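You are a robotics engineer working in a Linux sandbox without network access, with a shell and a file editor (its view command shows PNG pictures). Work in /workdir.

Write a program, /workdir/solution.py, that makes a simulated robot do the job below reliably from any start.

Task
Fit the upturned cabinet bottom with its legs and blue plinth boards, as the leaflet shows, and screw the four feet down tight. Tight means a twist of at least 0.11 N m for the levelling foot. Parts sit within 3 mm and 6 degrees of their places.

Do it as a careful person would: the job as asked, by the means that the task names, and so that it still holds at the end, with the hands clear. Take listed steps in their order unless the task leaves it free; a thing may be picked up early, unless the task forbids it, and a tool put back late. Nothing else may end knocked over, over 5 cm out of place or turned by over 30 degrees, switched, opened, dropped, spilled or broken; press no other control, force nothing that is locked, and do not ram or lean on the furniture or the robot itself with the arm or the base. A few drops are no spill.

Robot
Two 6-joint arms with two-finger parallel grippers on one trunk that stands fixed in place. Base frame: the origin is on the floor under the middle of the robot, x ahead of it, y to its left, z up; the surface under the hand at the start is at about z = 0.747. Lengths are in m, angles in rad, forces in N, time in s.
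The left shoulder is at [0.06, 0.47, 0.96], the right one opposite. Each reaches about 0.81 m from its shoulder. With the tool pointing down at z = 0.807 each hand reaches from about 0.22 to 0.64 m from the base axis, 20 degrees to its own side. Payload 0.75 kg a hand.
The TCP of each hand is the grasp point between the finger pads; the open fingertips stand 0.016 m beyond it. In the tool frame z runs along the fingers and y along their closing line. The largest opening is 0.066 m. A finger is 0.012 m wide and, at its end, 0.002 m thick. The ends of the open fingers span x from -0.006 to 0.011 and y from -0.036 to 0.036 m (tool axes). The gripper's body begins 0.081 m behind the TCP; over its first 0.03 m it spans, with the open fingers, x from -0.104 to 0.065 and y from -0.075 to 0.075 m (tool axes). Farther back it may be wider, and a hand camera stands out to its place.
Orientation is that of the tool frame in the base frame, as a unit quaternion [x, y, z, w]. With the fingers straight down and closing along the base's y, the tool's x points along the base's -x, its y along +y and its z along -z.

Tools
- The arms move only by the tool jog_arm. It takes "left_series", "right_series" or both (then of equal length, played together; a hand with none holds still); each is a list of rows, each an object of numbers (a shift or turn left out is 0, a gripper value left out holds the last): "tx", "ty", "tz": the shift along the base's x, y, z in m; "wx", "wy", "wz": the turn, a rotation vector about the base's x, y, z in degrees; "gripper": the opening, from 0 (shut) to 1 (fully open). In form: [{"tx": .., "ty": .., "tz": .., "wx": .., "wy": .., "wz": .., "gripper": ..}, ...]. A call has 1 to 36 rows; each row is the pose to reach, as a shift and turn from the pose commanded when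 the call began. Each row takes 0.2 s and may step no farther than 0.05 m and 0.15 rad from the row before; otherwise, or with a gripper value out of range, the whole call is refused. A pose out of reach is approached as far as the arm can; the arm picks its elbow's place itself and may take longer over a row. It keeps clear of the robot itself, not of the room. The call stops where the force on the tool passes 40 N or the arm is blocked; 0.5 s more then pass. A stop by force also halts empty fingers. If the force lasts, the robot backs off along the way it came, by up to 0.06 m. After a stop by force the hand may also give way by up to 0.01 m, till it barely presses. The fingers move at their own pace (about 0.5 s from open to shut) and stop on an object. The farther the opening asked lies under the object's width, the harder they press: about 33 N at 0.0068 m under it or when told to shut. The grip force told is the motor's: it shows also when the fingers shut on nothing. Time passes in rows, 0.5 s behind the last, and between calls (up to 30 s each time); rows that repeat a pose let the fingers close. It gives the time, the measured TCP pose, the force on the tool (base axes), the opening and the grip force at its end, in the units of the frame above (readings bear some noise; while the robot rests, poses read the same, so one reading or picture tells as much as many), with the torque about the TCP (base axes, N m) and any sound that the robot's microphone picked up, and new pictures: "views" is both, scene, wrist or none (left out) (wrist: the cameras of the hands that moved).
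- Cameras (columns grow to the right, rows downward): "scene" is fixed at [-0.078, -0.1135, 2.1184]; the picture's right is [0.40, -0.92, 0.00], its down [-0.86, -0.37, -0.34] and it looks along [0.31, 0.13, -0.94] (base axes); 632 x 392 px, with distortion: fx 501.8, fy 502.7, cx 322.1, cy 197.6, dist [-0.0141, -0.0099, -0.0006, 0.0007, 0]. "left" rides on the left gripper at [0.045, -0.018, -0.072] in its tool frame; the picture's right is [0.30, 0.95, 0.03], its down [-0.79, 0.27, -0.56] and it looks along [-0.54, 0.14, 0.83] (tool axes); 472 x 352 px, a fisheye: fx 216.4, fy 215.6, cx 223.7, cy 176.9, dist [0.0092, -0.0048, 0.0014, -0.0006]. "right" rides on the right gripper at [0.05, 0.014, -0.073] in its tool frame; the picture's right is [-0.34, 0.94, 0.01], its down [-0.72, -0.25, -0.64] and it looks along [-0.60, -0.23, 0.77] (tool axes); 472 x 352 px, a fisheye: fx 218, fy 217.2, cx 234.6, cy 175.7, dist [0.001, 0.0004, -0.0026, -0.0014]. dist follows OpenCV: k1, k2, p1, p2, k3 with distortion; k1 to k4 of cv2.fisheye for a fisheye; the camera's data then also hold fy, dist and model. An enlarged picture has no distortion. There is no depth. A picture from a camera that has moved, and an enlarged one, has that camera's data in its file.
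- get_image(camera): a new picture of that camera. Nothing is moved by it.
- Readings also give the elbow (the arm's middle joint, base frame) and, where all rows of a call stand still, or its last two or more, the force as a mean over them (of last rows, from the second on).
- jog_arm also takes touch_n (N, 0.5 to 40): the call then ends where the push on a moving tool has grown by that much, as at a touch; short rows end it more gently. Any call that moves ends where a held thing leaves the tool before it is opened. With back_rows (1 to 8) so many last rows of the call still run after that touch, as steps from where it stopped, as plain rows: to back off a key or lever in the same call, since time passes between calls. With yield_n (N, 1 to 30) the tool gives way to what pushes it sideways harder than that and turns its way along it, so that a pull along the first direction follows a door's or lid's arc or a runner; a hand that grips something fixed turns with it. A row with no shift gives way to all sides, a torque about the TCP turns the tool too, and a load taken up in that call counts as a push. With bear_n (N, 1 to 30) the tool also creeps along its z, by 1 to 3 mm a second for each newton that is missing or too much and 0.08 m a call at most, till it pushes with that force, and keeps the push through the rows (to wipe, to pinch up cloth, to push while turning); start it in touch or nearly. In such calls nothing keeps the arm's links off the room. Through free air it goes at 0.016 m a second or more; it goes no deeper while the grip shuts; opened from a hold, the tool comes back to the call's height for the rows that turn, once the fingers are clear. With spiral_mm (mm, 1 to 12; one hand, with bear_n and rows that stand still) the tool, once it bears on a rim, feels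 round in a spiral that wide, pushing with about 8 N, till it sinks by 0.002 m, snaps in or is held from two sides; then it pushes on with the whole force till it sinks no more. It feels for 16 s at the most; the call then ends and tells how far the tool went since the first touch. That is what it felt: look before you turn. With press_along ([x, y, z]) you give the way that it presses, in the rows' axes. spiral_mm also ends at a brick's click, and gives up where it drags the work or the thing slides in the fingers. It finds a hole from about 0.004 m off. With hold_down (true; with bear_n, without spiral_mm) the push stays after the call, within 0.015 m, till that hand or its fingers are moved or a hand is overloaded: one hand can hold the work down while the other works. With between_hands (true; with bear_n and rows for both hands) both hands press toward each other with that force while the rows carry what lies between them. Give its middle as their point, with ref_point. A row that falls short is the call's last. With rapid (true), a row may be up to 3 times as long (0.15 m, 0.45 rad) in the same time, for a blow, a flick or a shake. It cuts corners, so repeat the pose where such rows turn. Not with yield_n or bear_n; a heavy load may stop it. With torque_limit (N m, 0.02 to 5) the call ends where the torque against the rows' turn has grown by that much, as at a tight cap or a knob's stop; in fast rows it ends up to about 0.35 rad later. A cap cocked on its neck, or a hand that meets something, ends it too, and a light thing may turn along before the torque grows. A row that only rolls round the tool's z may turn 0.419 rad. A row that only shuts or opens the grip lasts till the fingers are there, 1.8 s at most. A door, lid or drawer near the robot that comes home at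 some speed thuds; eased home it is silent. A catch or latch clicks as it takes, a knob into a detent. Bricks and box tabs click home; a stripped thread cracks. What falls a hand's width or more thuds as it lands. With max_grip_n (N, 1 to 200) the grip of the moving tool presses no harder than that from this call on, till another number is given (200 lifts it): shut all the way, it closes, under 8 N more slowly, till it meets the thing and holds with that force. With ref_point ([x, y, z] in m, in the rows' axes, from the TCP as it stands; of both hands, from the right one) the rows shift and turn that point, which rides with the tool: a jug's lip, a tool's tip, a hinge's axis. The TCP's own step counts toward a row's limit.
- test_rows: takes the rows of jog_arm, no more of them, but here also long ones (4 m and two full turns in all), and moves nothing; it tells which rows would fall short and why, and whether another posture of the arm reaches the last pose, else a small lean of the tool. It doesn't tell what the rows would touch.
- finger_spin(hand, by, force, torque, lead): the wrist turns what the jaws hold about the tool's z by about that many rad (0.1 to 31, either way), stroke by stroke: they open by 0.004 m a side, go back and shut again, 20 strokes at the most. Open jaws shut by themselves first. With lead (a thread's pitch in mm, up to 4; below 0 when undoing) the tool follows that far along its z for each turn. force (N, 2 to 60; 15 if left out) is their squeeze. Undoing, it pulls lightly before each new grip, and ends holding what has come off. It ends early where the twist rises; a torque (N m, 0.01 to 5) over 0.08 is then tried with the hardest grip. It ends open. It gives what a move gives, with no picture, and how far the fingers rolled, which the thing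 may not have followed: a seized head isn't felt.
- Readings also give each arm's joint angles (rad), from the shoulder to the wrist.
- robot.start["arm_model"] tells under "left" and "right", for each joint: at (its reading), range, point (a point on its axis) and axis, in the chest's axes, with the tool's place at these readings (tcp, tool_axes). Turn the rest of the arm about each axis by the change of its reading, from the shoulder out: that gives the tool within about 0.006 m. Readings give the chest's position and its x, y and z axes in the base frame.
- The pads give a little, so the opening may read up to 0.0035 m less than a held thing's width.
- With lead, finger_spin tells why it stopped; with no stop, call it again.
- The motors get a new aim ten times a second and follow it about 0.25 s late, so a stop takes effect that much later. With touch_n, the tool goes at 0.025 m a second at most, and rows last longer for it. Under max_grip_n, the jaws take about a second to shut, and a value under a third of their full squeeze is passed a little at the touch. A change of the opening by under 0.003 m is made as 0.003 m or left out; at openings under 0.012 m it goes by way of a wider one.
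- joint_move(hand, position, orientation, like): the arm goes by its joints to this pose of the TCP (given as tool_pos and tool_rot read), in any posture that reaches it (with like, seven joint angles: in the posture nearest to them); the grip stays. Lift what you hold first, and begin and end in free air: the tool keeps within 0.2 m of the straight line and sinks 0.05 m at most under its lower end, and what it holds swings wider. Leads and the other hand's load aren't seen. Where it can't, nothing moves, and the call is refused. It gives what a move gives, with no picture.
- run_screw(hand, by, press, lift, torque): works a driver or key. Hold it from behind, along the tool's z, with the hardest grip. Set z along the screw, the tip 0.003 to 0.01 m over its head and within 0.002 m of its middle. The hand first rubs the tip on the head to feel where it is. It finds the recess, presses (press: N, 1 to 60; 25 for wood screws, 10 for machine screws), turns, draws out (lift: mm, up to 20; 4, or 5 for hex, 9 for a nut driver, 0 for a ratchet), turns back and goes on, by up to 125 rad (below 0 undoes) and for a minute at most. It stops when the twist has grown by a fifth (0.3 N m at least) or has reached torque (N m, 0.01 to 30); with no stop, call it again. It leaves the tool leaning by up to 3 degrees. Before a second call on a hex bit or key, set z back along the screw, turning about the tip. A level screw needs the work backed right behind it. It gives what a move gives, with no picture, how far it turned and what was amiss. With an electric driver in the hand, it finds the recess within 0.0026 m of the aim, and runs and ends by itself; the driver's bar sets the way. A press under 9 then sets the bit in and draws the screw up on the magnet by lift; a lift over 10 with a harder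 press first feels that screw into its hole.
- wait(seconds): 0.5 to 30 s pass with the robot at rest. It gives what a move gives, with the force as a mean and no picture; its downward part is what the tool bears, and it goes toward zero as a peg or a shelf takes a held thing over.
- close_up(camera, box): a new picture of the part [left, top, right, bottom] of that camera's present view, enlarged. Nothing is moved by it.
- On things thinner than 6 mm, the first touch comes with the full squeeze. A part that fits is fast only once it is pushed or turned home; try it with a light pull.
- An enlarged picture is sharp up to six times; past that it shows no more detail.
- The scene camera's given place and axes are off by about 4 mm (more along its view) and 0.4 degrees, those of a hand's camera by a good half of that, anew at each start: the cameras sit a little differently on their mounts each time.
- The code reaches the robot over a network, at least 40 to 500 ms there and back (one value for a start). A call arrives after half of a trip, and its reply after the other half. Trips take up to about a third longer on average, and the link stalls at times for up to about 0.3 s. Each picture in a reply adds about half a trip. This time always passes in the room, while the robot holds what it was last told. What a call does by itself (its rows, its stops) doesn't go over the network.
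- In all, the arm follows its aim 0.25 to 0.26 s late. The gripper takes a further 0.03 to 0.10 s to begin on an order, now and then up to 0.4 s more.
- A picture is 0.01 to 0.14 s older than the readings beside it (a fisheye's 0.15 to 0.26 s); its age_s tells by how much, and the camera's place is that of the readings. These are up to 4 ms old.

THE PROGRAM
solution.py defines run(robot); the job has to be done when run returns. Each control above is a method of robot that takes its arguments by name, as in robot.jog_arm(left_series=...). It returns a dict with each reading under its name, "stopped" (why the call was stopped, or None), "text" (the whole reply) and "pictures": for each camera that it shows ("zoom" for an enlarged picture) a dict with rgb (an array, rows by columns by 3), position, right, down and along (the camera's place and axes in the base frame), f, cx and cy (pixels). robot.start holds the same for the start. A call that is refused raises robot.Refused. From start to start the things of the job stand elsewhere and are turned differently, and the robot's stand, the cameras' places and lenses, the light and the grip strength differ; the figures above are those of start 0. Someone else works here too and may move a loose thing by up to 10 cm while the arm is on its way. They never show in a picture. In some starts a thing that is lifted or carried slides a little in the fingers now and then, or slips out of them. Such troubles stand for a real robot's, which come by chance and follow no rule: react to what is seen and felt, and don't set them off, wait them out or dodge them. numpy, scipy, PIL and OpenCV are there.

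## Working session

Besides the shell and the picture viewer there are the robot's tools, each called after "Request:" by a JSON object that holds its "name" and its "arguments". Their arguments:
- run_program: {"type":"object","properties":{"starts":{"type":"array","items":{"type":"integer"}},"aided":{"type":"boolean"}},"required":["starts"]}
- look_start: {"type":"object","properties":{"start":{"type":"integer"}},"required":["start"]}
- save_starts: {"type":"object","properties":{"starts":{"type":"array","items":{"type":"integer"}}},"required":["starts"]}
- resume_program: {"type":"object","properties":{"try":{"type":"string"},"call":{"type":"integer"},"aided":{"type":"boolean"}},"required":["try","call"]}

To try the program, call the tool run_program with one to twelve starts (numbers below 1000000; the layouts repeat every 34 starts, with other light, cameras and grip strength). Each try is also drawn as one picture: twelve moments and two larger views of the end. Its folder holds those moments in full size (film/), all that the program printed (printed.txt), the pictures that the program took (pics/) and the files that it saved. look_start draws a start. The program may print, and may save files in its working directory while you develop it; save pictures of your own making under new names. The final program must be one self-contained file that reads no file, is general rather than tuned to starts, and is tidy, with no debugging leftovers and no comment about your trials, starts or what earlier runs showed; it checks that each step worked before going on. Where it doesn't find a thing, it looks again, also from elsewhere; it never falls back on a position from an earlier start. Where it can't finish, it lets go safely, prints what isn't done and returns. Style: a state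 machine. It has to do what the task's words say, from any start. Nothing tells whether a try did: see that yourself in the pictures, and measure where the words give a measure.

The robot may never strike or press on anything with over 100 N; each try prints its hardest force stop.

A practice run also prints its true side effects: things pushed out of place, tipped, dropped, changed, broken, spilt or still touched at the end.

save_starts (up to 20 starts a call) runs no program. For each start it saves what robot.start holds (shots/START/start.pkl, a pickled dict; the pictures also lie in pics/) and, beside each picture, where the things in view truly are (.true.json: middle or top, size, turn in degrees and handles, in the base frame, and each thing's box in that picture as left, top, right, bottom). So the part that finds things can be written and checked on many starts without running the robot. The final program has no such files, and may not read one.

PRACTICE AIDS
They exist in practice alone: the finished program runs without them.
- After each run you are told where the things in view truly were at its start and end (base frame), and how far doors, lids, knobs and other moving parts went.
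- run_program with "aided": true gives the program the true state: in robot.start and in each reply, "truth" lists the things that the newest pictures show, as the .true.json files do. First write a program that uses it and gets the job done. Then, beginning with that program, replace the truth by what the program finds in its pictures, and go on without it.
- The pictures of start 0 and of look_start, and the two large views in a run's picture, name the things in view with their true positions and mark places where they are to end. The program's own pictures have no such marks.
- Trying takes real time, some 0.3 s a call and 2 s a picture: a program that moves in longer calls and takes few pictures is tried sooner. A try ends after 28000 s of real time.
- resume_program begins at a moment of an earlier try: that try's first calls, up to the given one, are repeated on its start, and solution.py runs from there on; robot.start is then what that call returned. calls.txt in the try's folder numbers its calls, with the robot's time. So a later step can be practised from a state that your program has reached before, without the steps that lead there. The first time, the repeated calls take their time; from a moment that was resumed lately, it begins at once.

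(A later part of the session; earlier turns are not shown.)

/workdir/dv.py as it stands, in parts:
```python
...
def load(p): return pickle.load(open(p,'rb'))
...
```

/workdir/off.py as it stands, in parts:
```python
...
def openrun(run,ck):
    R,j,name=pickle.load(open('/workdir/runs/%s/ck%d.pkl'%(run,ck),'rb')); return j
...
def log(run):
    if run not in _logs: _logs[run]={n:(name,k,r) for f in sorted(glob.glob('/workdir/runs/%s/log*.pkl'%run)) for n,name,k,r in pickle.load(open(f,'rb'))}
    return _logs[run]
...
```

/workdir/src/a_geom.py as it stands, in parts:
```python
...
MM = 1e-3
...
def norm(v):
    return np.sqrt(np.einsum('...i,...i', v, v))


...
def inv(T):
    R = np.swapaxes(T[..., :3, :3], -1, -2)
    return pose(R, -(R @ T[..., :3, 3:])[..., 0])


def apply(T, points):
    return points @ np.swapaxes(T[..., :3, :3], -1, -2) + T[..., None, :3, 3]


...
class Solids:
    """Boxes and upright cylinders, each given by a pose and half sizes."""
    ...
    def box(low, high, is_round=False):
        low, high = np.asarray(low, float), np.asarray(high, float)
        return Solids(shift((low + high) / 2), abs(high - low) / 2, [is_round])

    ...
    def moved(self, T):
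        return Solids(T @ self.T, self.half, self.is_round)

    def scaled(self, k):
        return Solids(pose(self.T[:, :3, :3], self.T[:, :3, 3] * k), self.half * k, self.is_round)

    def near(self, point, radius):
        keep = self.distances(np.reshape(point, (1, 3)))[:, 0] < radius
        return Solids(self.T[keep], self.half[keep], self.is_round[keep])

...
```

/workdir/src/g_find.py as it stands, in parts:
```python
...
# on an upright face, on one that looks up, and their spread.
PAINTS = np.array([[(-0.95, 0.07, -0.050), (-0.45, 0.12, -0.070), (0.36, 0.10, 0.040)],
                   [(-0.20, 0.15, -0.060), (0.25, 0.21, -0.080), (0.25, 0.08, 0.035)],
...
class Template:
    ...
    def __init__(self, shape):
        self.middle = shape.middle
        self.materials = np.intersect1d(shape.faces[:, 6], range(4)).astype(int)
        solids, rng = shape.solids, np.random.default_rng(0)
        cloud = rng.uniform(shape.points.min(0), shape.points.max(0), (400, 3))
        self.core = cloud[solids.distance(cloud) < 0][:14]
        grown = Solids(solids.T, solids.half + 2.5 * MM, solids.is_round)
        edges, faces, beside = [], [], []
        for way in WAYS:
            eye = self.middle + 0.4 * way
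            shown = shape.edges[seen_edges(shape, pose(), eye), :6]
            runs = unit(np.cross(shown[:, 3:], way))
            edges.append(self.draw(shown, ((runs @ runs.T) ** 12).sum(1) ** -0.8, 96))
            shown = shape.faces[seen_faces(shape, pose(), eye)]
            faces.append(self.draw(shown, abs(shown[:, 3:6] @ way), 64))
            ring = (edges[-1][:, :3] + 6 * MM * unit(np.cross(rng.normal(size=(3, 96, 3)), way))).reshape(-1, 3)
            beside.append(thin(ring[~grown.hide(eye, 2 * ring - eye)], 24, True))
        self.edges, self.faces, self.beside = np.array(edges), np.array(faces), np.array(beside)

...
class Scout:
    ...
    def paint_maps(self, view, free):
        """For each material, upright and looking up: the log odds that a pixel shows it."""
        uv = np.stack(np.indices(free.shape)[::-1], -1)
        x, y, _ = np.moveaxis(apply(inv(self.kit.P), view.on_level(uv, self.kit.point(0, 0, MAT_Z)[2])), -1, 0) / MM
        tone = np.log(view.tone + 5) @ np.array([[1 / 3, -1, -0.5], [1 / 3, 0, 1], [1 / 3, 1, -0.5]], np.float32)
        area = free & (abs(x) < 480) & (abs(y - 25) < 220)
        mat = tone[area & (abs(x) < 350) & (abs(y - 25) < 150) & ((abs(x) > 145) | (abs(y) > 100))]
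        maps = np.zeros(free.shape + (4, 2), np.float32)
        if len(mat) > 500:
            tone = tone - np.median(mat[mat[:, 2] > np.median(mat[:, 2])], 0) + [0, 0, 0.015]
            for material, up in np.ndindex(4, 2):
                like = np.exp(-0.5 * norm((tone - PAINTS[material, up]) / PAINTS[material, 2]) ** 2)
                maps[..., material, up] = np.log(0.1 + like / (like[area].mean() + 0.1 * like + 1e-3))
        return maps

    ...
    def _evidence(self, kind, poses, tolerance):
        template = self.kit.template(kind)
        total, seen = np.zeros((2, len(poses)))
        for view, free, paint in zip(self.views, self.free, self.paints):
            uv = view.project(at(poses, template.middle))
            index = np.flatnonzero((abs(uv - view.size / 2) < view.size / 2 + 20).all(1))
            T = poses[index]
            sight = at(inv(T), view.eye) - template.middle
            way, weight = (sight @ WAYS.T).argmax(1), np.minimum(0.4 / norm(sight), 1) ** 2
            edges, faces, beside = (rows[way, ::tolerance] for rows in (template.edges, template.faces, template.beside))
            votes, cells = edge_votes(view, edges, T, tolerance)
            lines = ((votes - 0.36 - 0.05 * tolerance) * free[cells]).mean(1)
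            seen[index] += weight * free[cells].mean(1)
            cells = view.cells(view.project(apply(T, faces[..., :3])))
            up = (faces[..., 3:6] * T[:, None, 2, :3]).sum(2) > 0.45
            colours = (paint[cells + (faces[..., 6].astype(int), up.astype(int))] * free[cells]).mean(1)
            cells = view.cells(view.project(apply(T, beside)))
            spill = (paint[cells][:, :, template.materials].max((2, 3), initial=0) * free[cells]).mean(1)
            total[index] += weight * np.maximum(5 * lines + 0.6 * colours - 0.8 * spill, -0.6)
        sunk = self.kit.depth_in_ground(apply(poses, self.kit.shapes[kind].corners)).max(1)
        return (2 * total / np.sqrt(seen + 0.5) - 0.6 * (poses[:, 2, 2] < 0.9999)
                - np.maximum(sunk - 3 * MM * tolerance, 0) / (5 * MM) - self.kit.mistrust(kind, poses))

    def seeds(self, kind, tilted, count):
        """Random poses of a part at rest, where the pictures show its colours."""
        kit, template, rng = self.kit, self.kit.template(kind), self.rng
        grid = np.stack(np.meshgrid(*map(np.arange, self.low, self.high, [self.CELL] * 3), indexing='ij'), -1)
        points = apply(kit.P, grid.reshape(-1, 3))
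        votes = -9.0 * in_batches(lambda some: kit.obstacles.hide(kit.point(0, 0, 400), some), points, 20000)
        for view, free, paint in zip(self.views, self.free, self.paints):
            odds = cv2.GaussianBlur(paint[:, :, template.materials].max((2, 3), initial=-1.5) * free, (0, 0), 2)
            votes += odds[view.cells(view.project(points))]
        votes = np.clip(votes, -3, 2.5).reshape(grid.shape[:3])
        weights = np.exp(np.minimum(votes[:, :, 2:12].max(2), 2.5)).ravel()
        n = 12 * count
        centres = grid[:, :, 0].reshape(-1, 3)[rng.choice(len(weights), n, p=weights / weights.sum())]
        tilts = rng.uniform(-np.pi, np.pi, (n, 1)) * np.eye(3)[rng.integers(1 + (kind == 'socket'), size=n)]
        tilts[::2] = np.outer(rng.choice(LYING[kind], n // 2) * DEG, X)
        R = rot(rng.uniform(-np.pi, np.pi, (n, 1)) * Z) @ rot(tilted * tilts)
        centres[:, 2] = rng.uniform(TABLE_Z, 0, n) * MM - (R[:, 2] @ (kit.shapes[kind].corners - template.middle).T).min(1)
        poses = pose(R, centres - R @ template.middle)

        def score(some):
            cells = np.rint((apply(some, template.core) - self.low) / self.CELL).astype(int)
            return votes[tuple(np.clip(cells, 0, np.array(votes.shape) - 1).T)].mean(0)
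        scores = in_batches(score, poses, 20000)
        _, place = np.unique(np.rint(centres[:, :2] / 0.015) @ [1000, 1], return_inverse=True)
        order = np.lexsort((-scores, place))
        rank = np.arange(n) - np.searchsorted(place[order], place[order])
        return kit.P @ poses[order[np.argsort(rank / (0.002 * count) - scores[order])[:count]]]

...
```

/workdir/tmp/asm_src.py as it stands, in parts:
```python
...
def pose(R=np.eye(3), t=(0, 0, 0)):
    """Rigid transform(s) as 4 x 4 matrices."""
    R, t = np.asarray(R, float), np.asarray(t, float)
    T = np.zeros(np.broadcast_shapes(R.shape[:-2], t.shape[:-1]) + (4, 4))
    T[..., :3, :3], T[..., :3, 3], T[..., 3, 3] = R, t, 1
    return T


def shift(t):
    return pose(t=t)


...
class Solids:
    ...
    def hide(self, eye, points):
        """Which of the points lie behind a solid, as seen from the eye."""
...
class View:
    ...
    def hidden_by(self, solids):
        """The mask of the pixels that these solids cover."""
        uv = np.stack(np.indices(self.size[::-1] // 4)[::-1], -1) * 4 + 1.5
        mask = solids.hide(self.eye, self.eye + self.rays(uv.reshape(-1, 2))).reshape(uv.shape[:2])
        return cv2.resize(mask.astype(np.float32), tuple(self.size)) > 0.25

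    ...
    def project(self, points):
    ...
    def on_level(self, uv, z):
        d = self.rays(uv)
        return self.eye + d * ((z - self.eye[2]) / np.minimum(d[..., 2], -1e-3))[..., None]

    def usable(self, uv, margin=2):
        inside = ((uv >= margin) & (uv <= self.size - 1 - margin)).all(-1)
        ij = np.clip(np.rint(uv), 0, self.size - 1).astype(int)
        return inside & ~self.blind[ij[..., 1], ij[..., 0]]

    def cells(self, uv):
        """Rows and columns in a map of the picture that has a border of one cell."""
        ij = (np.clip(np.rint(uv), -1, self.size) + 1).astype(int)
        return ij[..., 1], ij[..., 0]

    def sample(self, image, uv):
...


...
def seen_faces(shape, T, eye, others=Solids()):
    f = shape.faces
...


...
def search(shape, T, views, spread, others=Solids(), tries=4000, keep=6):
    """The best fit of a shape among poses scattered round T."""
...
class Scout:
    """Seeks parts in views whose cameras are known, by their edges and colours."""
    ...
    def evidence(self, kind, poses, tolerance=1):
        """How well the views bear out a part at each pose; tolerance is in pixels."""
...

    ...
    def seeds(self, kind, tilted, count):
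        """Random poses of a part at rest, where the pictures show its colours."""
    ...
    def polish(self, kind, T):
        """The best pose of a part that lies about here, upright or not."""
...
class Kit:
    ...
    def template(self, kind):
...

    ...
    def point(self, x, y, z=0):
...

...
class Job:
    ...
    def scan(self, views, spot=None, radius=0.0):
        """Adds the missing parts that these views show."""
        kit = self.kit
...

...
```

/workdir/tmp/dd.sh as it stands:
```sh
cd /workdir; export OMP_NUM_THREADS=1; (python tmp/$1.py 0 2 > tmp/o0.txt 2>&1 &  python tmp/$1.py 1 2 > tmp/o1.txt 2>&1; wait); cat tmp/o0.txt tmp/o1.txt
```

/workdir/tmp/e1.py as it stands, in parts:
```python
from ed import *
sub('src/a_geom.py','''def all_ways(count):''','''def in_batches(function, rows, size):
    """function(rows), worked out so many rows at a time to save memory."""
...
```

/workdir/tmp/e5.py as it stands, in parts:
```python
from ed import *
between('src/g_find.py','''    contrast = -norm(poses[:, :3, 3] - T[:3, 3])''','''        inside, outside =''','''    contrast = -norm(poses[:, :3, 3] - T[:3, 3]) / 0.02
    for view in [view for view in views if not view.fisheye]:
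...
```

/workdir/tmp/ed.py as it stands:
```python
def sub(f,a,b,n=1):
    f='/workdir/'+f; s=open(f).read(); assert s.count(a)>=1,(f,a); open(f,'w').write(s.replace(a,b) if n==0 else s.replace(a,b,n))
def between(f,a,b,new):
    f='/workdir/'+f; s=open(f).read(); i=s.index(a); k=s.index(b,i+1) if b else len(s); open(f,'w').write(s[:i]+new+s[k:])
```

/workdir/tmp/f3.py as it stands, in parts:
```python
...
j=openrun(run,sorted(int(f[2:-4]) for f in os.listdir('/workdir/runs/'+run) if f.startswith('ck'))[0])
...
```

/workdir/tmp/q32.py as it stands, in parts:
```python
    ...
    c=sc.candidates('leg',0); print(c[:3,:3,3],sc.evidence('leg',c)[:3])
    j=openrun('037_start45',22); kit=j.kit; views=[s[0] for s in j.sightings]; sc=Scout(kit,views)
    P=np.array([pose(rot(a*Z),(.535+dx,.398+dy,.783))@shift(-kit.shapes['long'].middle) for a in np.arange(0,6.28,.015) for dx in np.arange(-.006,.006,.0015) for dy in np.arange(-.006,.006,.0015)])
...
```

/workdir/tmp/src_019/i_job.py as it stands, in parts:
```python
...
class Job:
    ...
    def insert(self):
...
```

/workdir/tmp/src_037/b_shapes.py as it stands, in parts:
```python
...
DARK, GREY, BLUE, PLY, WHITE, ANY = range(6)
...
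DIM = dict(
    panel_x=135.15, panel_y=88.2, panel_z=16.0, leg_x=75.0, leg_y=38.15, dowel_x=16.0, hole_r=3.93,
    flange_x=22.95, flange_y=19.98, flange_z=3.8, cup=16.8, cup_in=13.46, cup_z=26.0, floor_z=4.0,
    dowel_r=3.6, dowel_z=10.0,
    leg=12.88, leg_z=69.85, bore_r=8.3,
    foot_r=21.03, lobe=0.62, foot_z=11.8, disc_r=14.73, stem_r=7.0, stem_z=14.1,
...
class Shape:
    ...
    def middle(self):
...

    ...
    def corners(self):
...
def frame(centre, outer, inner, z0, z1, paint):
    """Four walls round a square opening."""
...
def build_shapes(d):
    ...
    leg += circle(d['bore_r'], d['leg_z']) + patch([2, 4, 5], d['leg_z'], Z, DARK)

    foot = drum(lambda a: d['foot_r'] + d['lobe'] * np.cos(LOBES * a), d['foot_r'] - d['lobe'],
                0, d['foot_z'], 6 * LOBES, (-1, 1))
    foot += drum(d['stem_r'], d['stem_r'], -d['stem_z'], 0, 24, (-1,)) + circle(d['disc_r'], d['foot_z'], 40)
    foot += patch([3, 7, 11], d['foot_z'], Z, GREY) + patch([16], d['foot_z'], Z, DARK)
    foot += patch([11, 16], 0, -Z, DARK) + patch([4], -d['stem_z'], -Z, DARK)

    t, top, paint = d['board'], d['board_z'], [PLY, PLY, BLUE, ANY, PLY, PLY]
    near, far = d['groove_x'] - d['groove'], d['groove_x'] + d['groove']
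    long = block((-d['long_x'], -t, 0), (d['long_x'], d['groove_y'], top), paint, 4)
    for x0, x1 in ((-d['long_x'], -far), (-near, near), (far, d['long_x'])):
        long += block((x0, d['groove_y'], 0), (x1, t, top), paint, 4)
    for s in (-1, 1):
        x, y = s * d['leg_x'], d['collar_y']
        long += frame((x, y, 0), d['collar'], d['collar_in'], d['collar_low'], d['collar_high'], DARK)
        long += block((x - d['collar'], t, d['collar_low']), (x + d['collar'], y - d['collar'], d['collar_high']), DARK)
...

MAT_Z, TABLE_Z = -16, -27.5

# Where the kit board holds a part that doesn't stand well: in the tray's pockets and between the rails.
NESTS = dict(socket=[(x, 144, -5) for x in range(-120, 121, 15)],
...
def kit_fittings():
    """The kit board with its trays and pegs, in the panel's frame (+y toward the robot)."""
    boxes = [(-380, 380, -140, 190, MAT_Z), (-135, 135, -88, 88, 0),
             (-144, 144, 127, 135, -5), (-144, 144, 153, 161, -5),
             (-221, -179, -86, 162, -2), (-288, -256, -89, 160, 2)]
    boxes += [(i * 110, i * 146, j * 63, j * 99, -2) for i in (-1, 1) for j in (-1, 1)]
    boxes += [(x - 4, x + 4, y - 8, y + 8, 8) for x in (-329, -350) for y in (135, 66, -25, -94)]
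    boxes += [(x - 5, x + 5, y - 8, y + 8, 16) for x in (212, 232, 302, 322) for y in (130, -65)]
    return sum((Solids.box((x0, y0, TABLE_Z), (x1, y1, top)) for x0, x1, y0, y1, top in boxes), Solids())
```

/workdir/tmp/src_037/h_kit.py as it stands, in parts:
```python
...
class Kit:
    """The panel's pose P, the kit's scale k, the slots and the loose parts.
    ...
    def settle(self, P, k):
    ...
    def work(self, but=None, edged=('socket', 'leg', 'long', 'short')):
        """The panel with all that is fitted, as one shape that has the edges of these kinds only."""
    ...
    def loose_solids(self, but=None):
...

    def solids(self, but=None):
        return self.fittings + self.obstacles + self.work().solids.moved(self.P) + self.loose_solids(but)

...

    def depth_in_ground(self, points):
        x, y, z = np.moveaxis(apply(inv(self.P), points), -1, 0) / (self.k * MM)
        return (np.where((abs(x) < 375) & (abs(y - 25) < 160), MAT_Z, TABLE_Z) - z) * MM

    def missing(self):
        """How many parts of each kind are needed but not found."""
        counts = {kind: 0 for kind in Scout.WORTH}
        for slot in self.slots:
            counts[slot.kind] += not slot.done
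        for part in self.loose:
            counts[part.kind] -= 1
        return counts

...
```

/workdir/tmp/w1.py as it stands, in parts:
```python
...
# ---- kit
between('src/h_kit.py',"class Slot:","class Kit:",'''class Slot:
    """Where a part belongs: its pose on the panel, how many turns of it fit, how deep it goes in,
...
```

```bash
cd /workdir && ls runs/01[789]_start*/job.pkl | wc -l; ls runs/0[23]*/ck2[0-4].pkl | wc -l; cat tmp/f3.py | head -30; cp -r src tmp/src_038
cat > tmp/e7.py <<'EOF'
from ed import *
sub('src/g_find.py','''        mat = tone[area & (abs(x) < 350) & (abs(y - 25) < 150) & ((abs(x) > 145) | (abs(y) > 100))]
''','''        mat = tone[area & (abs(x) < 350) & (abs(y - 25) < 150) & ~view.hidden_by(self.kit.fixtures().grown(4 * MM))]
''')
sub('src/g_find.py','''        grown = Solids(solids.T, solids.half + 2.5 * MM, solids.is_round)''','''        grown = solids.grown(2.5 * MM)''')
sub('src/a_geom.py','''    def near(self, point, radius):''','''    def grown(self, margin):
        return Solids(self.T, self.half + margin, self.is_round)

    def near(self, point, radius):''')
sub('src/b_shapes.py','''    """The kit board with its trays and pegs, in the panel's frame (+y toward the robot)."""
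    boxes = [(-380, 380, -140, 190, MAT_Z), (-135, 135, -88, 88, 0),
             (-144, 144, 127, 135, -5), (-144, 144, 153, 161, -5),
             (-221, -179, -86, 162, -2), (-288, -256, -89, 160, 2)]''','''    """The trays and pegs on the kit board, in the panel's frame (+y toward the robot)."""
    boxes = [(-144, 144, 127, 135, -5), (-144, 144, 153, 161, -5), (-221, -179, -86, 162, -2), (-288, -256, -89, 160, 2)]''')
sub('src/b_shapes.py','''MAT_Z, TABLE_Z = -16, -27.5
''','''MAT_Z, TABLE_Z = -16, -27.5
KIT_BOARD = Solids.box((-380, -140, TABLE_Z), (380, 190, MAT_Z))
''')
sub('src/h_kit.py','''    def solids(self, but=None):
        return self.fittings + self.obstacles + self.work().solids.moved(self.P) + self.loose_solids(but)''','''    def fixtures(self):
        """What stands on the kit board and isn't loose."""
        return self.fittings + self.work().solids.moved(self.P)

    def solids(self, but=None):
        return KIT_BOARD.scaled(self.k * MM).moved(self.P) + self.fixtures() + self.obstacles + self.loose_solids(but)''')
sub('src/g_find.py','''        centres[:, 2] = rng.uniform(TABLE_Z, 0, n) * MM - (R''','''        ground = np.where(rng.random(n) < 0.6, kit.ground(centres, panel=True), rng.uniform(TABLE_Z, 0, n) * MM)
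        centres[:, 2] = ground - (R''')
between('src/h_kit.py','''    def depth_in_ground''','''    def missing''','''    def ground(self, points, panel=False):
        """The level of the table, the kit board or, if asked for, the panel under points given in the panel's frame."""
        x, y, _ = np.moveaxis(points, -1, 0) / (self.k * MM)
        level = np.where((abs(x) < 375) & (abs(y - 25) < 160), MAT_Z, TABLE_Z) * MM
        return np.where(panel & (abs(x) < DIM['panel_x']) & (abs(y) < DIM['panel_y']), 0, level)

''')
sub('src/g_find.py','''        sunk = self.kit.depth_in_ground(apply(poses, self.kit.shapes[kind].corners)).max(1)''','''        corners = apply(inv(self.kit.P) @ poses, self.kit.shapes[kind].corners)
        sunk = (self.kit.ground(corners) - corners[..., 2]).max(1)''')
EOF
cat > tmp/sc1.py <<'EOF'
import sys; sys.path.insert(0,'/workdir')
from off import *
import json
files={}
for f in sorted(glob.glob('/workdir/runs/0[23]*/ck[12][0-9].pkl')): files[int(re.search(r'start(\d+)',f)[1])]=f
for s,f in sorted(files.items())[int(sys.argv[1])::int(sys.argv[2])]:
    if os.environ.get('S') and str(s) not in os.environ['S'].split(): continue
    try: j=load(f)[1]
    except Exception as e: print(s,'x',e); continue
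    old=j.kit; kit=j.kit=Kit(); kit.settle(old.P,old.k); views=[x[0] for x in j.sightings]
    if len(views)<6: print(s,'few views'); continue
    kit.obstacles=getattr(old,'obstacles',None) or getattr(old,'leaflet',Solids())
    t=time.time(); j.scan(views)
    same=lambda p,l:any(q.kind==p.kind and norm(kit.middle(q)-kit.middle(p))<.012 for q in l)
    sh=lambda l:' '.join('%s%.1f(%d,%d)'%(p.kind,p.evidence,*(kit.middle(p)[:2]*1e3)) for p in l)
    print(s,'%.0fs'%(time.time()-t),len(kit.loose),'lost',sh([p for p in old.loose if not same(p,kit.loose)]),'| new',sh([p for p in kit.loose if not same(p,old.loose)]),flush=True)
EOF
cd tmp && python e7.py && cd .. && python tmp/lint.py | grep -v unused; sed -i 's/    j=openrun(.037_start98.,377); views=\[\]/&; j.kit.settle(j.kit.P,j.kit.k)/; s/kit=j.kit; views=\[s\[0\] for s in j.sightings\];/& kit.settle(kit.P,kit.k);/' tmp/q32.py; python tmp/q32.py
```

```text
15
29
import sys; sys.path.insert(0,'/workdir')
from off import *
run='019_start0'
j=openrun(run,sorted(int(f[2:-4]) for f in os.listdir('/workdir/runs/'+run) if f.startswith('ck'))[0])
vl=j.sightings[0][0]; vl.T=vl.arm.calibration.mount; vr=j.sightings[-2][0]; vr.T=vr.arm.calibration.mount
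def tri(obs):
    def r(p): return np.concatenate([v.project(np.array([p[0],s*(33+p[1]),p[2]])*MM)-((np.array(px)+[100,560-(740 if v is vr else 0)])/4-.5) for v,px,s in obs])
    return least_squares(r,[5,2,-30]).x
apex=tri([(vl,(1180,243),1),(vl,(503,52),-1),(vr,(583,930),-1),(vr,(1238,748),1)])
bend=tri([(vl,(1420,527),1),(vl,(205,277),-1),(vr,(388,1218),-1),(vr,(1540,988),1)])
bot=tri([(vl,(207,668),-1),(vr,(552,1470),-1),(vr,(1490,1325),1)])
print(apex,bend,bot)
W=np.array([[(-2.5,0,15),bot-[4.5,0,0]],[(-2.5,0,15),(7,0,15)],[(7,1.5,15),(21,12,-30)],[apex,bot],[apex,bend],[bot,bot+[22,0,0]]],float)
def wire(W,w):
    rows=[]
    for s in(-1,1):
        for a,b in (W*MM+[0,w/2,0])*[1,s,1]:
            n=int(np.clip(norm(b-a)/2e-3,6,16)); rows.append(rows_of(a+np.outer((np.arange(n)+1)/(n+1),b-a),unit(b-a),-s*Y,-s*Y,0))
    S=Shape(edges=np.vstack(rows)); S.middle=np.zeros(3); return S,[len(r) for r in rows]
V=[]
for s in range(40):
    st=load('/workdir/shots/%d/start.pkl'%s)
    for side in('left','right'):
        v=View(st['pictures'][side]); v.shade(Solids()); T=pose(Rotation.from_quat(st[side+'_tool_rot']).as_matrix(),st[side+'_tool_pos']); v.T=inv(T)@v.T; v.w=st[side+'_gripper_width']; v.E=pose(); V.append(v)
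print(np.ptp([v.w for v in V]),np.std([v.eye for v in V[::2]],0)*1e3,np.mean([v.eye for v in V[::2]],0)*1e3)

W=np.array([[(-1.5,0,15),(-26,8,-57)],[(-1.5,0,15),(8,0,15)],[(8,1,15),(17,19,-29)],[(2,2.5,-5.5),(-19,8.5,-57)],[(2,2.5,-5.5),(9,7.5,-45)],[(-19,8.5,-57),(3,8.5,-57)]],float)
N=W.size
for it in range(12):
    if it in(0,3,6,11):
undefined x in top
undefined y in top
unknown attrs {'joint_move'}
never used set() lines 2391 longest 128
4.001881295298006 [0.49 0.09 0.78]
   d 0.22 free 0.72 lines 1.05 col 0.54 spill 0.53
   d 0.26 free 0.98 lines 1.82 col 0.38 spill 1.02
   d 0.22 free 1.00 lines 1.48 col 0.62 spill 0.75
[[0.49 0.09 0.78]
 [0.55 0.18 0.78]
 [0.48 0.19 0.77]] [3.98 0.82 0.71]
7 3.346017213863079 [0.54 0.42 0.75]
   d 0.53 free 0.54 lines 0.58 col 0.01 spill 0.50
   d 0.39 free 0.53 lines 0.56 col 0.06 spill 0.31
   d 0.42 free 0.95 lines 1.25 col 0.46 spill 0.43
   d 0.35 free 0.97 lines 1.26 col 0.34 spill 0.29
   d 0.51 free 0.42 lines 0.65 col -0.07 spill 0.20
   d 0.62 free 0.00 lines 0.00 col 0.00 spill 0.00
   d 0.78 free 0.90 lines 1.17 col -0.11 spill 0.53
[array([4.38]), array([4.51])]
[[0.49 0.25 0.75]
 [0.46 0.25 0.75]
 [0.35 0.26 0.75]] [6.71 0.46 0.46]
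```

```bash
cd /workdir && cat > tmp/q34.py <<'EOF'
from q32 import *
j=openrun('037_start45',22); kit=j.kit; kit.settle(kit.P,kit.k); views=[s[0] for s in j.sightings]; sc=Scout(kit,views); sh=kit.shapes['long']
P=np.array([pose(rot(a*Z),(.535+dx,.398+dy,.783))@shift(-sh.middle) for a in np.arange(0,6.28,.015) for dx in np.arange(-.006,.006,.003) for dy in np.arange(-.006,.006,.003)])
T=P[sc.evidence('long',P).argmax()]; T=sc.polish('long',T); print(sc.evidence('long',T[None]),at(T,sh.middle)*1e3)
S=sc.seeds('long',0,15000); d=gap(T,S,at(T,sh.middle)); near=norm(d[:,:2])<.015; print(near.sum()); 
m=norm(d[:,:3])+.1*norm(d[:,3:]); i=np.argsort(m)[:6]; e=sc.evidence('long',S,3); print(np.c_[d[i]*U,e[i]]); print(np.sort(e)[::-1][[0,50,200,1000]])
c=apply(inv(kit.P),at(S,sh.middle)); H=np.histogram2d(c[:,1],c[:,0],[np.arange(-.26,.31,.05),np.arange(-.55,.56,.05)])[0]; print(H.astype(int))
t=kit.template('long'); pts=apply(T,t.core); print(t.materials)
for view, free, paint in zip(sc.views, sc.free, sc.paints):
    odds = cv2.GaussianBlur(paint[:, :, t.materials].max((2, 3), initial=-1.5) * free, (0, 0), 2); print(f1(odds[view.cells(view.project(pts))]))
EOF
cd tmp; python q34.py
```

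```text
[3.71] [534.28 398.8  786.97]
0
[[ 104.83    7.24    3.38    0.      0.    -12.32   -2.23]
 [ 119.89   35.83  -15.7     0.      0.      3.15   -2.37]
 [  94.15   20.42    5.98    0.      0.    -22.33   -1.97]
 [ -34.84 -116.9    -4.2     0.      0.     -9.11   -2.9 ]
 [  67.43   53.38    9.1     0.      0.    -29.82   -2.33]
 [ 123.36   11.34    6.51    0.      0.      8.42   -2.35]]
[ 5.85 -0.86 -1.08 -1.61]
[[  0   0   1   4  58 106  45   0   0   0   0   0   0   0   0   0   0   0  38  62   0   0]
 [ 22  42  40  30  66  98  85  57  39  42  46  33  16  13   3   0   4  27  66  88   0   0]
 [103 113 103 117 136  89 104 117 126 105 114 100  71  41  24  26  36  43  76  67   0   0]
 [129 139 134 126 136  82  27  55  38  48  41  19  10  54  83  47  36  16  41  40  11  16]
 [ 68  89  98 141 125  76   3   0   0   0   0   0   0  48 101  53   0   0   0   8  15  29]
 [130 116  97 121 111  35   1   0   0   0   0   0   1  81 118 100  54   2   0   1   1   0]
 [133 151 144 144 137  66  15  26  15  10  14  14  15  92 117 122 108  41   9  25  24  17]
 [101 116 123 136 135  67  29  13  30  47  94  81  91 123 121  99  33  12  43  39  64  83]
 [ 73 104 105 126 119  66  38  51  93 118 113  79 105  94  92  85  24  25  22  19  36  64]
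 [118 137 129 124  73  49  67  96 101 124 110 103 106  78  92 100  96  71  37   5   0   0]
 [129 136 117 106  60  22  58  91 100  91  65  75  43  41  33  42  91  81 101  55  19   0]]
[0 2 3]
[-0.5 -0.1 -0.2 -0.7 -0.0 -1.1 1.1 -0.3 0.9 0.0 -1.3 -0.3 0.0 -0.5]
[0.0 -0.8 -0.9 0.0 0.0 -0.8 -0.0 -0.0 0.0 0.5 -0.9 -1.0 0.7 -0.0]
[0.2 -1.5 -1.2 -0.9 -0.2 -0.3 0.1 -0.0 1.4 1.1 -0.2 -1.5 1.1 -0.0]
[1.0 1.0 1.2 0.8 0.9 0.9 0.9 1.4 1.1 0.9 1.2 1.0 1.0 1.3]
[0.0 -1.4 -1.3 -0.0 0.0 -1.4 1.3 -0.9 0.5 0.0 -1.4 -1.5 0.0 -1.3]
[0.0 0.0 0.0 0.0 0.0 0.0 0.0 0.0 0.0 0.0 0.0 0.0 0.0 0.0]
[0.1 -0.8 -0.3 -0.1 -0.1 -1.0 -0.4 -0.8 0.1 0.3 -1.0 -0.7 0.6 -1.0]
```

```bash
cd /workdir && cat > tmp/q35.py <<'EOF'
import sys; sys.path.insert(0,'/workdir')
from off import *
files={}
for f in sorted(glob.glob('/workdir/runs/0[23]*/ck[12][0-9].pkl')): files[int(re.search(r'start(\d+)',f)[1])]=f
D={}
for s,f in files.items():
    j=load(f)[1]; old=j.kit; kit=Kit(); kit.settle(old.P,old.k); kit.loose=old.loose
    for view in [x[0] for x in j.sightings]:
        free=~(view.blind|view.hidden_by(view.fingers)); uv = np.stack(np.indices(free.shape)[::-1], -1)
        x, y, _ = np.moveaxis(apply(inv(kit.P), view.on_level(uv, kit.point(0, 0, MAT_Z)[2])), -1, 0) / MM
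        tone = np.log(view.tone + 5) @ np.array([[1 / 3, -1, -0.5], [1 / 3, 0, 1], [1 / 3, 1, -0.5]], np.float32)
        mat = tone[free & (abs(x) < 350) & (abs(y - 25) < 150) & ~view.hidden_by(kit.fixtures().grown(4*MM))]
        if len(mat)<500: print(s,'no mat'); continue
        ref=np.median(mat[mat[:, 2] > np.median(mat[:, 2])], 0); tone=(tone-ref+[0,0,.015]).astype(np.float32)
        for p in kit.loose:
            if p.evidence<4.5: continue
            sh=kit.shapes[p.kind]; f=sh.faces[seen_faces(sh,p.T,view.eye,view.fingers+kit.solids(p).near(p.T[:3,3],.1))]
            uv=view.project(apply(p.T,f[:,:3])); ok=view.usable(uv); f=f[ok]
            if len(f)<5: continue
            t=view.sample(tone,uv[ok]); up=f[:,3:6]@p.T[2,:3]>.45
            for m in np.unique(f[:,6]):
                for u in(0,1):
                    k=(f[:,6]==m)&(up==u)
                    if k.sum()>4: D.setdefault((int(m),u),[]).append(np.median(t[k],0))
for k in sorted(D): d=np.array(D[k]); print(k,len(d),np.round(np.median(d,0),3).tolist(),np.round(d.std(0),3))
EOF
python tmp/q35.py | sed 's/\(\.[0-9][0-9][0-9]\)[0-9]*/\1/g'
```

```text
Traceback (most recent call last):
  File "/workdir/tmp/q35.py", line 17, in <module>
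    sh=kit.shapes[p.kind]; f=sh.faces[seen_faces(sh,p.T,view.eye,view.fingers+kit.solids(p).near(p.T[:3,3],.1))]
                                                                              ~~~~~~~~~~^^^
  File "/workdir/tmp/asm_src.py", line 1665, in solids
    return KIT_BOARD.scaled(self.k * MM).moved(self.P) + self.fixtures() + self.obstacles + self.loose_solids(but)
                                                                                            ~~~~~~~~~~~~~~~~~^^^^^
  File "/workdir/tmp/asm_src.py", line 1658, in loose_solids
    return sum((self.shapes[p.kind].solids.moved(p.T) for p in self.loose if p is not but), Solids())
  File "/workdir/tmp/asm_src.py", line 1658, in <genexpr>
    return sum((self.shapes[p.kind].solids.moved(p.T) for p in self.loose if p is not but), Solids())
                ~~~~~~~~~~~^^^^^^^^
KeyError: 'x'
```

```bash
cd /workdir && sed -i "s/kit.loose=old.loose/kit.loose=[p for p in old.loose if p.kind!='x']/" tmp/q35.py; sed -i "s/q.kind==p.kind and/(q.kind==p.kind or 'x' in (p.kind,q.kind)) and/" tmp/sc1.py; python tmp/q35.py | sed 's/\(\.[0-9][0-9][0-9]\)[0-9]*/\1/g'
```

```text
(0, 0) 960 [-0.991, 0.019, -0.052] [0.38 0.1  0.03]
(0, 1) 1369 [-0.477, 0.098, -0.068] [0.35 0.09 0.02]
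(1, 0) 363 [-0.261, 0.115, -0.067] [0.23 0.06 0.02]
(1, 1) 662 [0.179, 0.143, -0.076] [0.22 0.05 0.02]
(2, 0) 350 [-0.639, 0.349, -0.037] [0.26 0.15 0.03]
(2, 1) 23 [-0.232, 0.462, -0.064] [0.25 0.09 0.03]
(3, 0) 103 [-0.335, -0.216, -0.039] [0.26 0.13 0.03]
(3, 1) 400 [0.449, -0.134, -0.061] [0.21 0.06 0.02]
(5, 0) 28 [-0.151, -0.254, -0.032] [0.16 0.04 0.03]
```

```bash
cd /workdir && cat > tmp/e8.py <<'EOF'
from ed import *
between('src/g_find.py','PAINTS = np.array','WAYS = ','''PAINTS = np.array([[(-0.99, 0.02, -0.050), (-0.48, 0.10, -0.068), (0.38, 0.10, 0.038)],
                   [(-0.26, 0.115, -0.066), (0.18, 0.145, -0.076), (0.26, 0.07, 0.032)],
                   [(-0.64, 0.35, -0.037), (-0.20, 0.46, -0.055), (0.28, 0.15, 0.042)],
                   [(-0.38, -0.22, -0.037), (0.45, -0.135, -0.060), (0.32, 0.10, 0.034)]])
''')
sub('src/b_shapes.py','[PLY, PLY, BLUE, ANY, PLY, PLY]','[PLY, PLY, BLUE, PLY, PLY, PLY]')
sub('src/g_find.py','initial=-1.5)','initial=-1.0)')
EOF
cd tmp && python e8.py; python q34.py | head -10; cd ..; bash tmp/dd.sh sc1
```

```text
[4.78] [534.09 398.72 786.66]
0
[[ 43.48  -4.34   8.96   0.     0.     2.48  -2.59]
 [ 38.14   2.26  10.62   0.     0.    12.78  -2.12]
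 [ 61.38  -6.21   3.79   0.     0.     2.54  -2.54]
 [ 90.87  45.   -15.4    0.     0.    13.7   -2.34]
 [ 84.28  39.66   7.63   0.     0.    21.26  -2.44]
 [ 92.74  62.9  -15.4    0.     0.    10.32  -2.34]]
[ 5.13 -0.82 -1.11 -1.62]
[[ 30  51  39  38  36  56  28   0   0   0   0   0   0   0   0   0   0   0   3  17   0   0]
2 60s 16 lost  | new 
24 52s 16 lost  | new 
43 32s 16 lost  | new 
45 51s 15 lost  | new 
48 38s 16 lost  | new 
55 43s 16 lost  | new 
58 59s 16 lost  | new 
65 49s 16 lost  | new 
70 45s 16 lost  | new 
98 47s 15 lost  | new 
102 40s 16 lost  | new 
112 45s 16 lost  | new 
13 44s 16 lost  | new 
35 36s 16 lost  | new 
Traceback (most recent call last):
  File "/workdir/tmp/sc1.py", line 16, in <module>
    print(s,'%.0fs'%(time.time()-t),len(kit.loose),'lost',sh([p for p in old.loose if not same(p,kit.loose)]),'| new',sh([p for p in kit.loose if not same(p,old.loose)]),flush=True)
                                                                                          ~~~~^^^^^^^^^^^^^
  File "/workdir/tmp/sc1.py", line 14, in <lambda>
    same=lambda p,l:any((q.kind==p.kind or 'x' in (p.kind,q.kind)) and norm(kit.middle(q)-kit.middle(p))<.012 for q in l)
                    ~~~^^^^^^^^^^^^^^^^^^^^^^^^^^^^^^^^^^^^^^^^^^^^^^^^^^^^^^^^^^^^^^^^^^^^^^^^^^^^^^^^^^^^^^^^^^^^^^^^^^
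  File "/workdir/tmp/sc1.py", line 14, in <genexpr>
    same=lambda p,l:any((q.kind==p.kind or 'x' in (p.kind,q.kind)) and norm(kit.middle(q)-kit.middle(p))<.012 for q in l)
                                                                                          ~~~~~~~~~~^^^
  File "/workdir/tmp/asm_src.py", line 1618, in middle
    return at(part.T, self.shapes[part.kind].middle)
                      ~~~~~~~~~~~^^^^^^^^^^^
KeyError: 'x'
```

```bash
cd /workdir/tmp; cat >> q34.py <<'EOF'
print(kit.obstacles.hide(kit.point(0,0,400),pts), f1(at(inv(kit.P)@T,sh.middle)*1e3)); print(t.core*1e3)
EOF
python q34.py | tail -36
```

```text
 [ 92.74  62.9  -15.4    0.     0.    10.32  -2.34]]
[ 5.13 -0.82 -1.11 -1.62]
[[ 30  51  39  38  36  56  28   0   0   0   0   0   0   0   0   0   0   0   3  17   0   0]
 [ 55  86  74 100  99  89  68  52  41  36  34  33  13   2   0   0   0   2  29  38   0   0]
 [129 133 133 126 134 115 122 121 111  98 100  68  43  16   4   3   0   8  54  50   0   0]
 [142 144 139 139 137  91  36  49  22  37  14  10   2  27  55  14   0   5  26  37   5   4]
 [124 134 114 134 125  85   3   0   0   0   0   0   0  32  58  33   0   2   3  18   3   0]
 [132 145 124 126 102  17   3   0   0   0   0   0   0  33  85  71  20   0   0   2   0   0]
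 [135 146 138 142 131  58  10   8   7   0   0   0   0  25  83  93  46  17   6   4   2   3]
 [133 135 119 126 113  69  43  18  10  26  32  28  34  41  86  66  12   1  10   1   5   0]
 [134 132 126 135 119  45  25  32  52  59  51  23  54  36  51  55   6   0   0   0   0   0]
 [146 138 126 148 144 127 117 129 129 124 123 112 103  71  82 126  97  85  80  39  12   0]
 [125 139 130 125 121  95 100 125 109 124 136 120 133 134 105 131 113 110 132 103  77  27]]
[0 2 3]
[0.6 0.0 0.4 0.5 0.9 0.2 1.5 0.7 1.2 0.0 0.0 -0.0 0.0 0.6]
[0.0 0.9 0.3 0.0 0.0 0.5 0.0 0.0 0.0 1.4 0.5 0.8 1.4 0.0]
[0.9 -0.5 -0.3 0.3 1.0 0.0 0.1 0.0 1.5 1.5 -0.0 -0.4 1.4 0.0]
[1.3 1.4 1.4 1.3 1.4 1.4 1.5 1.4 1.3 1.3 1.4 1.4 1.3 1.5]
[0.0 -0.1 -0.7 0.0 0.0 -0.2 1.5 -0.1 1.0 0.0 -0.2 -0.3 0.0 -0.3]
[0.0 0.0 0.0 0.0 0.0 0.0 0.0 0.0 0.0 0.0 0.0 0.0 0.0 0.0]
[0.4 -0.3 0.0 0.0 -0.0 -0.5 -0.5 -0.6 0.5 0.5 -0.5 -0.2 0.5 -0.8]
[False False False False False False False False False False False False False False] [327.8 -0.3 21.5]
[[  87.25   -4.04   48.98]
 [ -40.01    1.95   30.23]
 [ -23.3     4.42    6.09]
 [ 105.48    0.13   48.93]
 [ 108.34    0.74   58.05]
 [  19.12    4.19   35.31]
 [   5.72   -1.2    65.91]
 [  17.43   -5.43   51.86]
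 [  55.14   -1.26   26.52]
 [-104.1    -2.15   58.32]
 [  17.26   -0.95   26.27]
 [ -36.48    3.01   26.29]
 [-116.2     2.62   59.3 ]
 [  14.1    -5.14   47.86]]
```

```bash
cd /workdir/tmp && cat > e9.py <<'EOF'
from ed import *
sub('src/g_find.py','''        centres[:, 2] = ground - (R[:, 2] @ (kit.shapes[kind].corners - template.middle).T).min(1)
        poses = pose(R, centres - R @ template.middle)''','''        heart = np.median(template.core, 0)
        centres[:, 2] = ground - (R[:, 2] @ (kit.shapes[kind].corners - heart).T).min(1)
        poses = pose(R, centres - R @ heart)''')
sub('tmp/sc1.py',"kit.settle(old.P,old.k);","kit.settle(old.P,old.k); kit.shapes['x']=old.shapes.get('x');")
EOF
python e9.py; python q34.py | head -21
```

```text
[4.78] [534.09 398.72 786.66]
0
[[ 55.71  59.99  -4.8    0.     0.    16.34  -2.6 ]
 [ 55.82  71.11 -15.4    0.     0.    13.2   -2.33]
 [ 51.7   46.26   9.11   0.     0.    28.02  -2.68]
 [ 58.41  67.69 -13.35   0.     0.    22.38  -2.55]
 [ 95.55  32.18  -2.22   0.     0.    17.91  -2.47]
 [102.12  59.62 -15.4    0.     0.    11.02  -2.4 ]]
[ 6.65 -0.79 -1.05 -1.59]
[[ 26  43  34  22  14  32  23   0   0   0   0   1   0   0   0   0   0   0   1  10   3   0]
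 [ 38  82  69 102 101 110  84  49  38  41  27  26   9   3   0   0   0   3  32  29   7   0]
 [120 101 118 147 136 109 142 116 105 104  89  72  40  13   7   2   0  12  44  57   2   0]
 [143 143 155 132 121  39  15  25  12  21   6   1   0  18  54  15   0   4  21  33   7   7]
 [145 148 173 136 140  81   6   0   0   0   0   0   0  24  62  12   2   0  13  22   3   1]
 [136 126 154 120 104  17   3   0   0   0   0   0   0  22  82  67  17   1   0   4   0   0]
 [135 146 156 173 120  35  18  11   6   0   0   0   0  11  78  79  49  12   6   7   8   0]
 [148 170 158 110 104  74  38  18  20  14  17  24  28  35  91  66  18   6   4   0   7   6]
 [133 141 153 135 117  53  33  27  53  84  48  34  60  26  52  28   4   2   0   0   0   0]
 [119 131 140 148 110 128 105 124 114 119 126  86  82  66  85 109  88  70  38  31   1   0]
 [147 168 125 121 135  88  98 139  97 126 124 166 111 140 121 113 148 131 141  98  76  20]]
[0 2 3]
```

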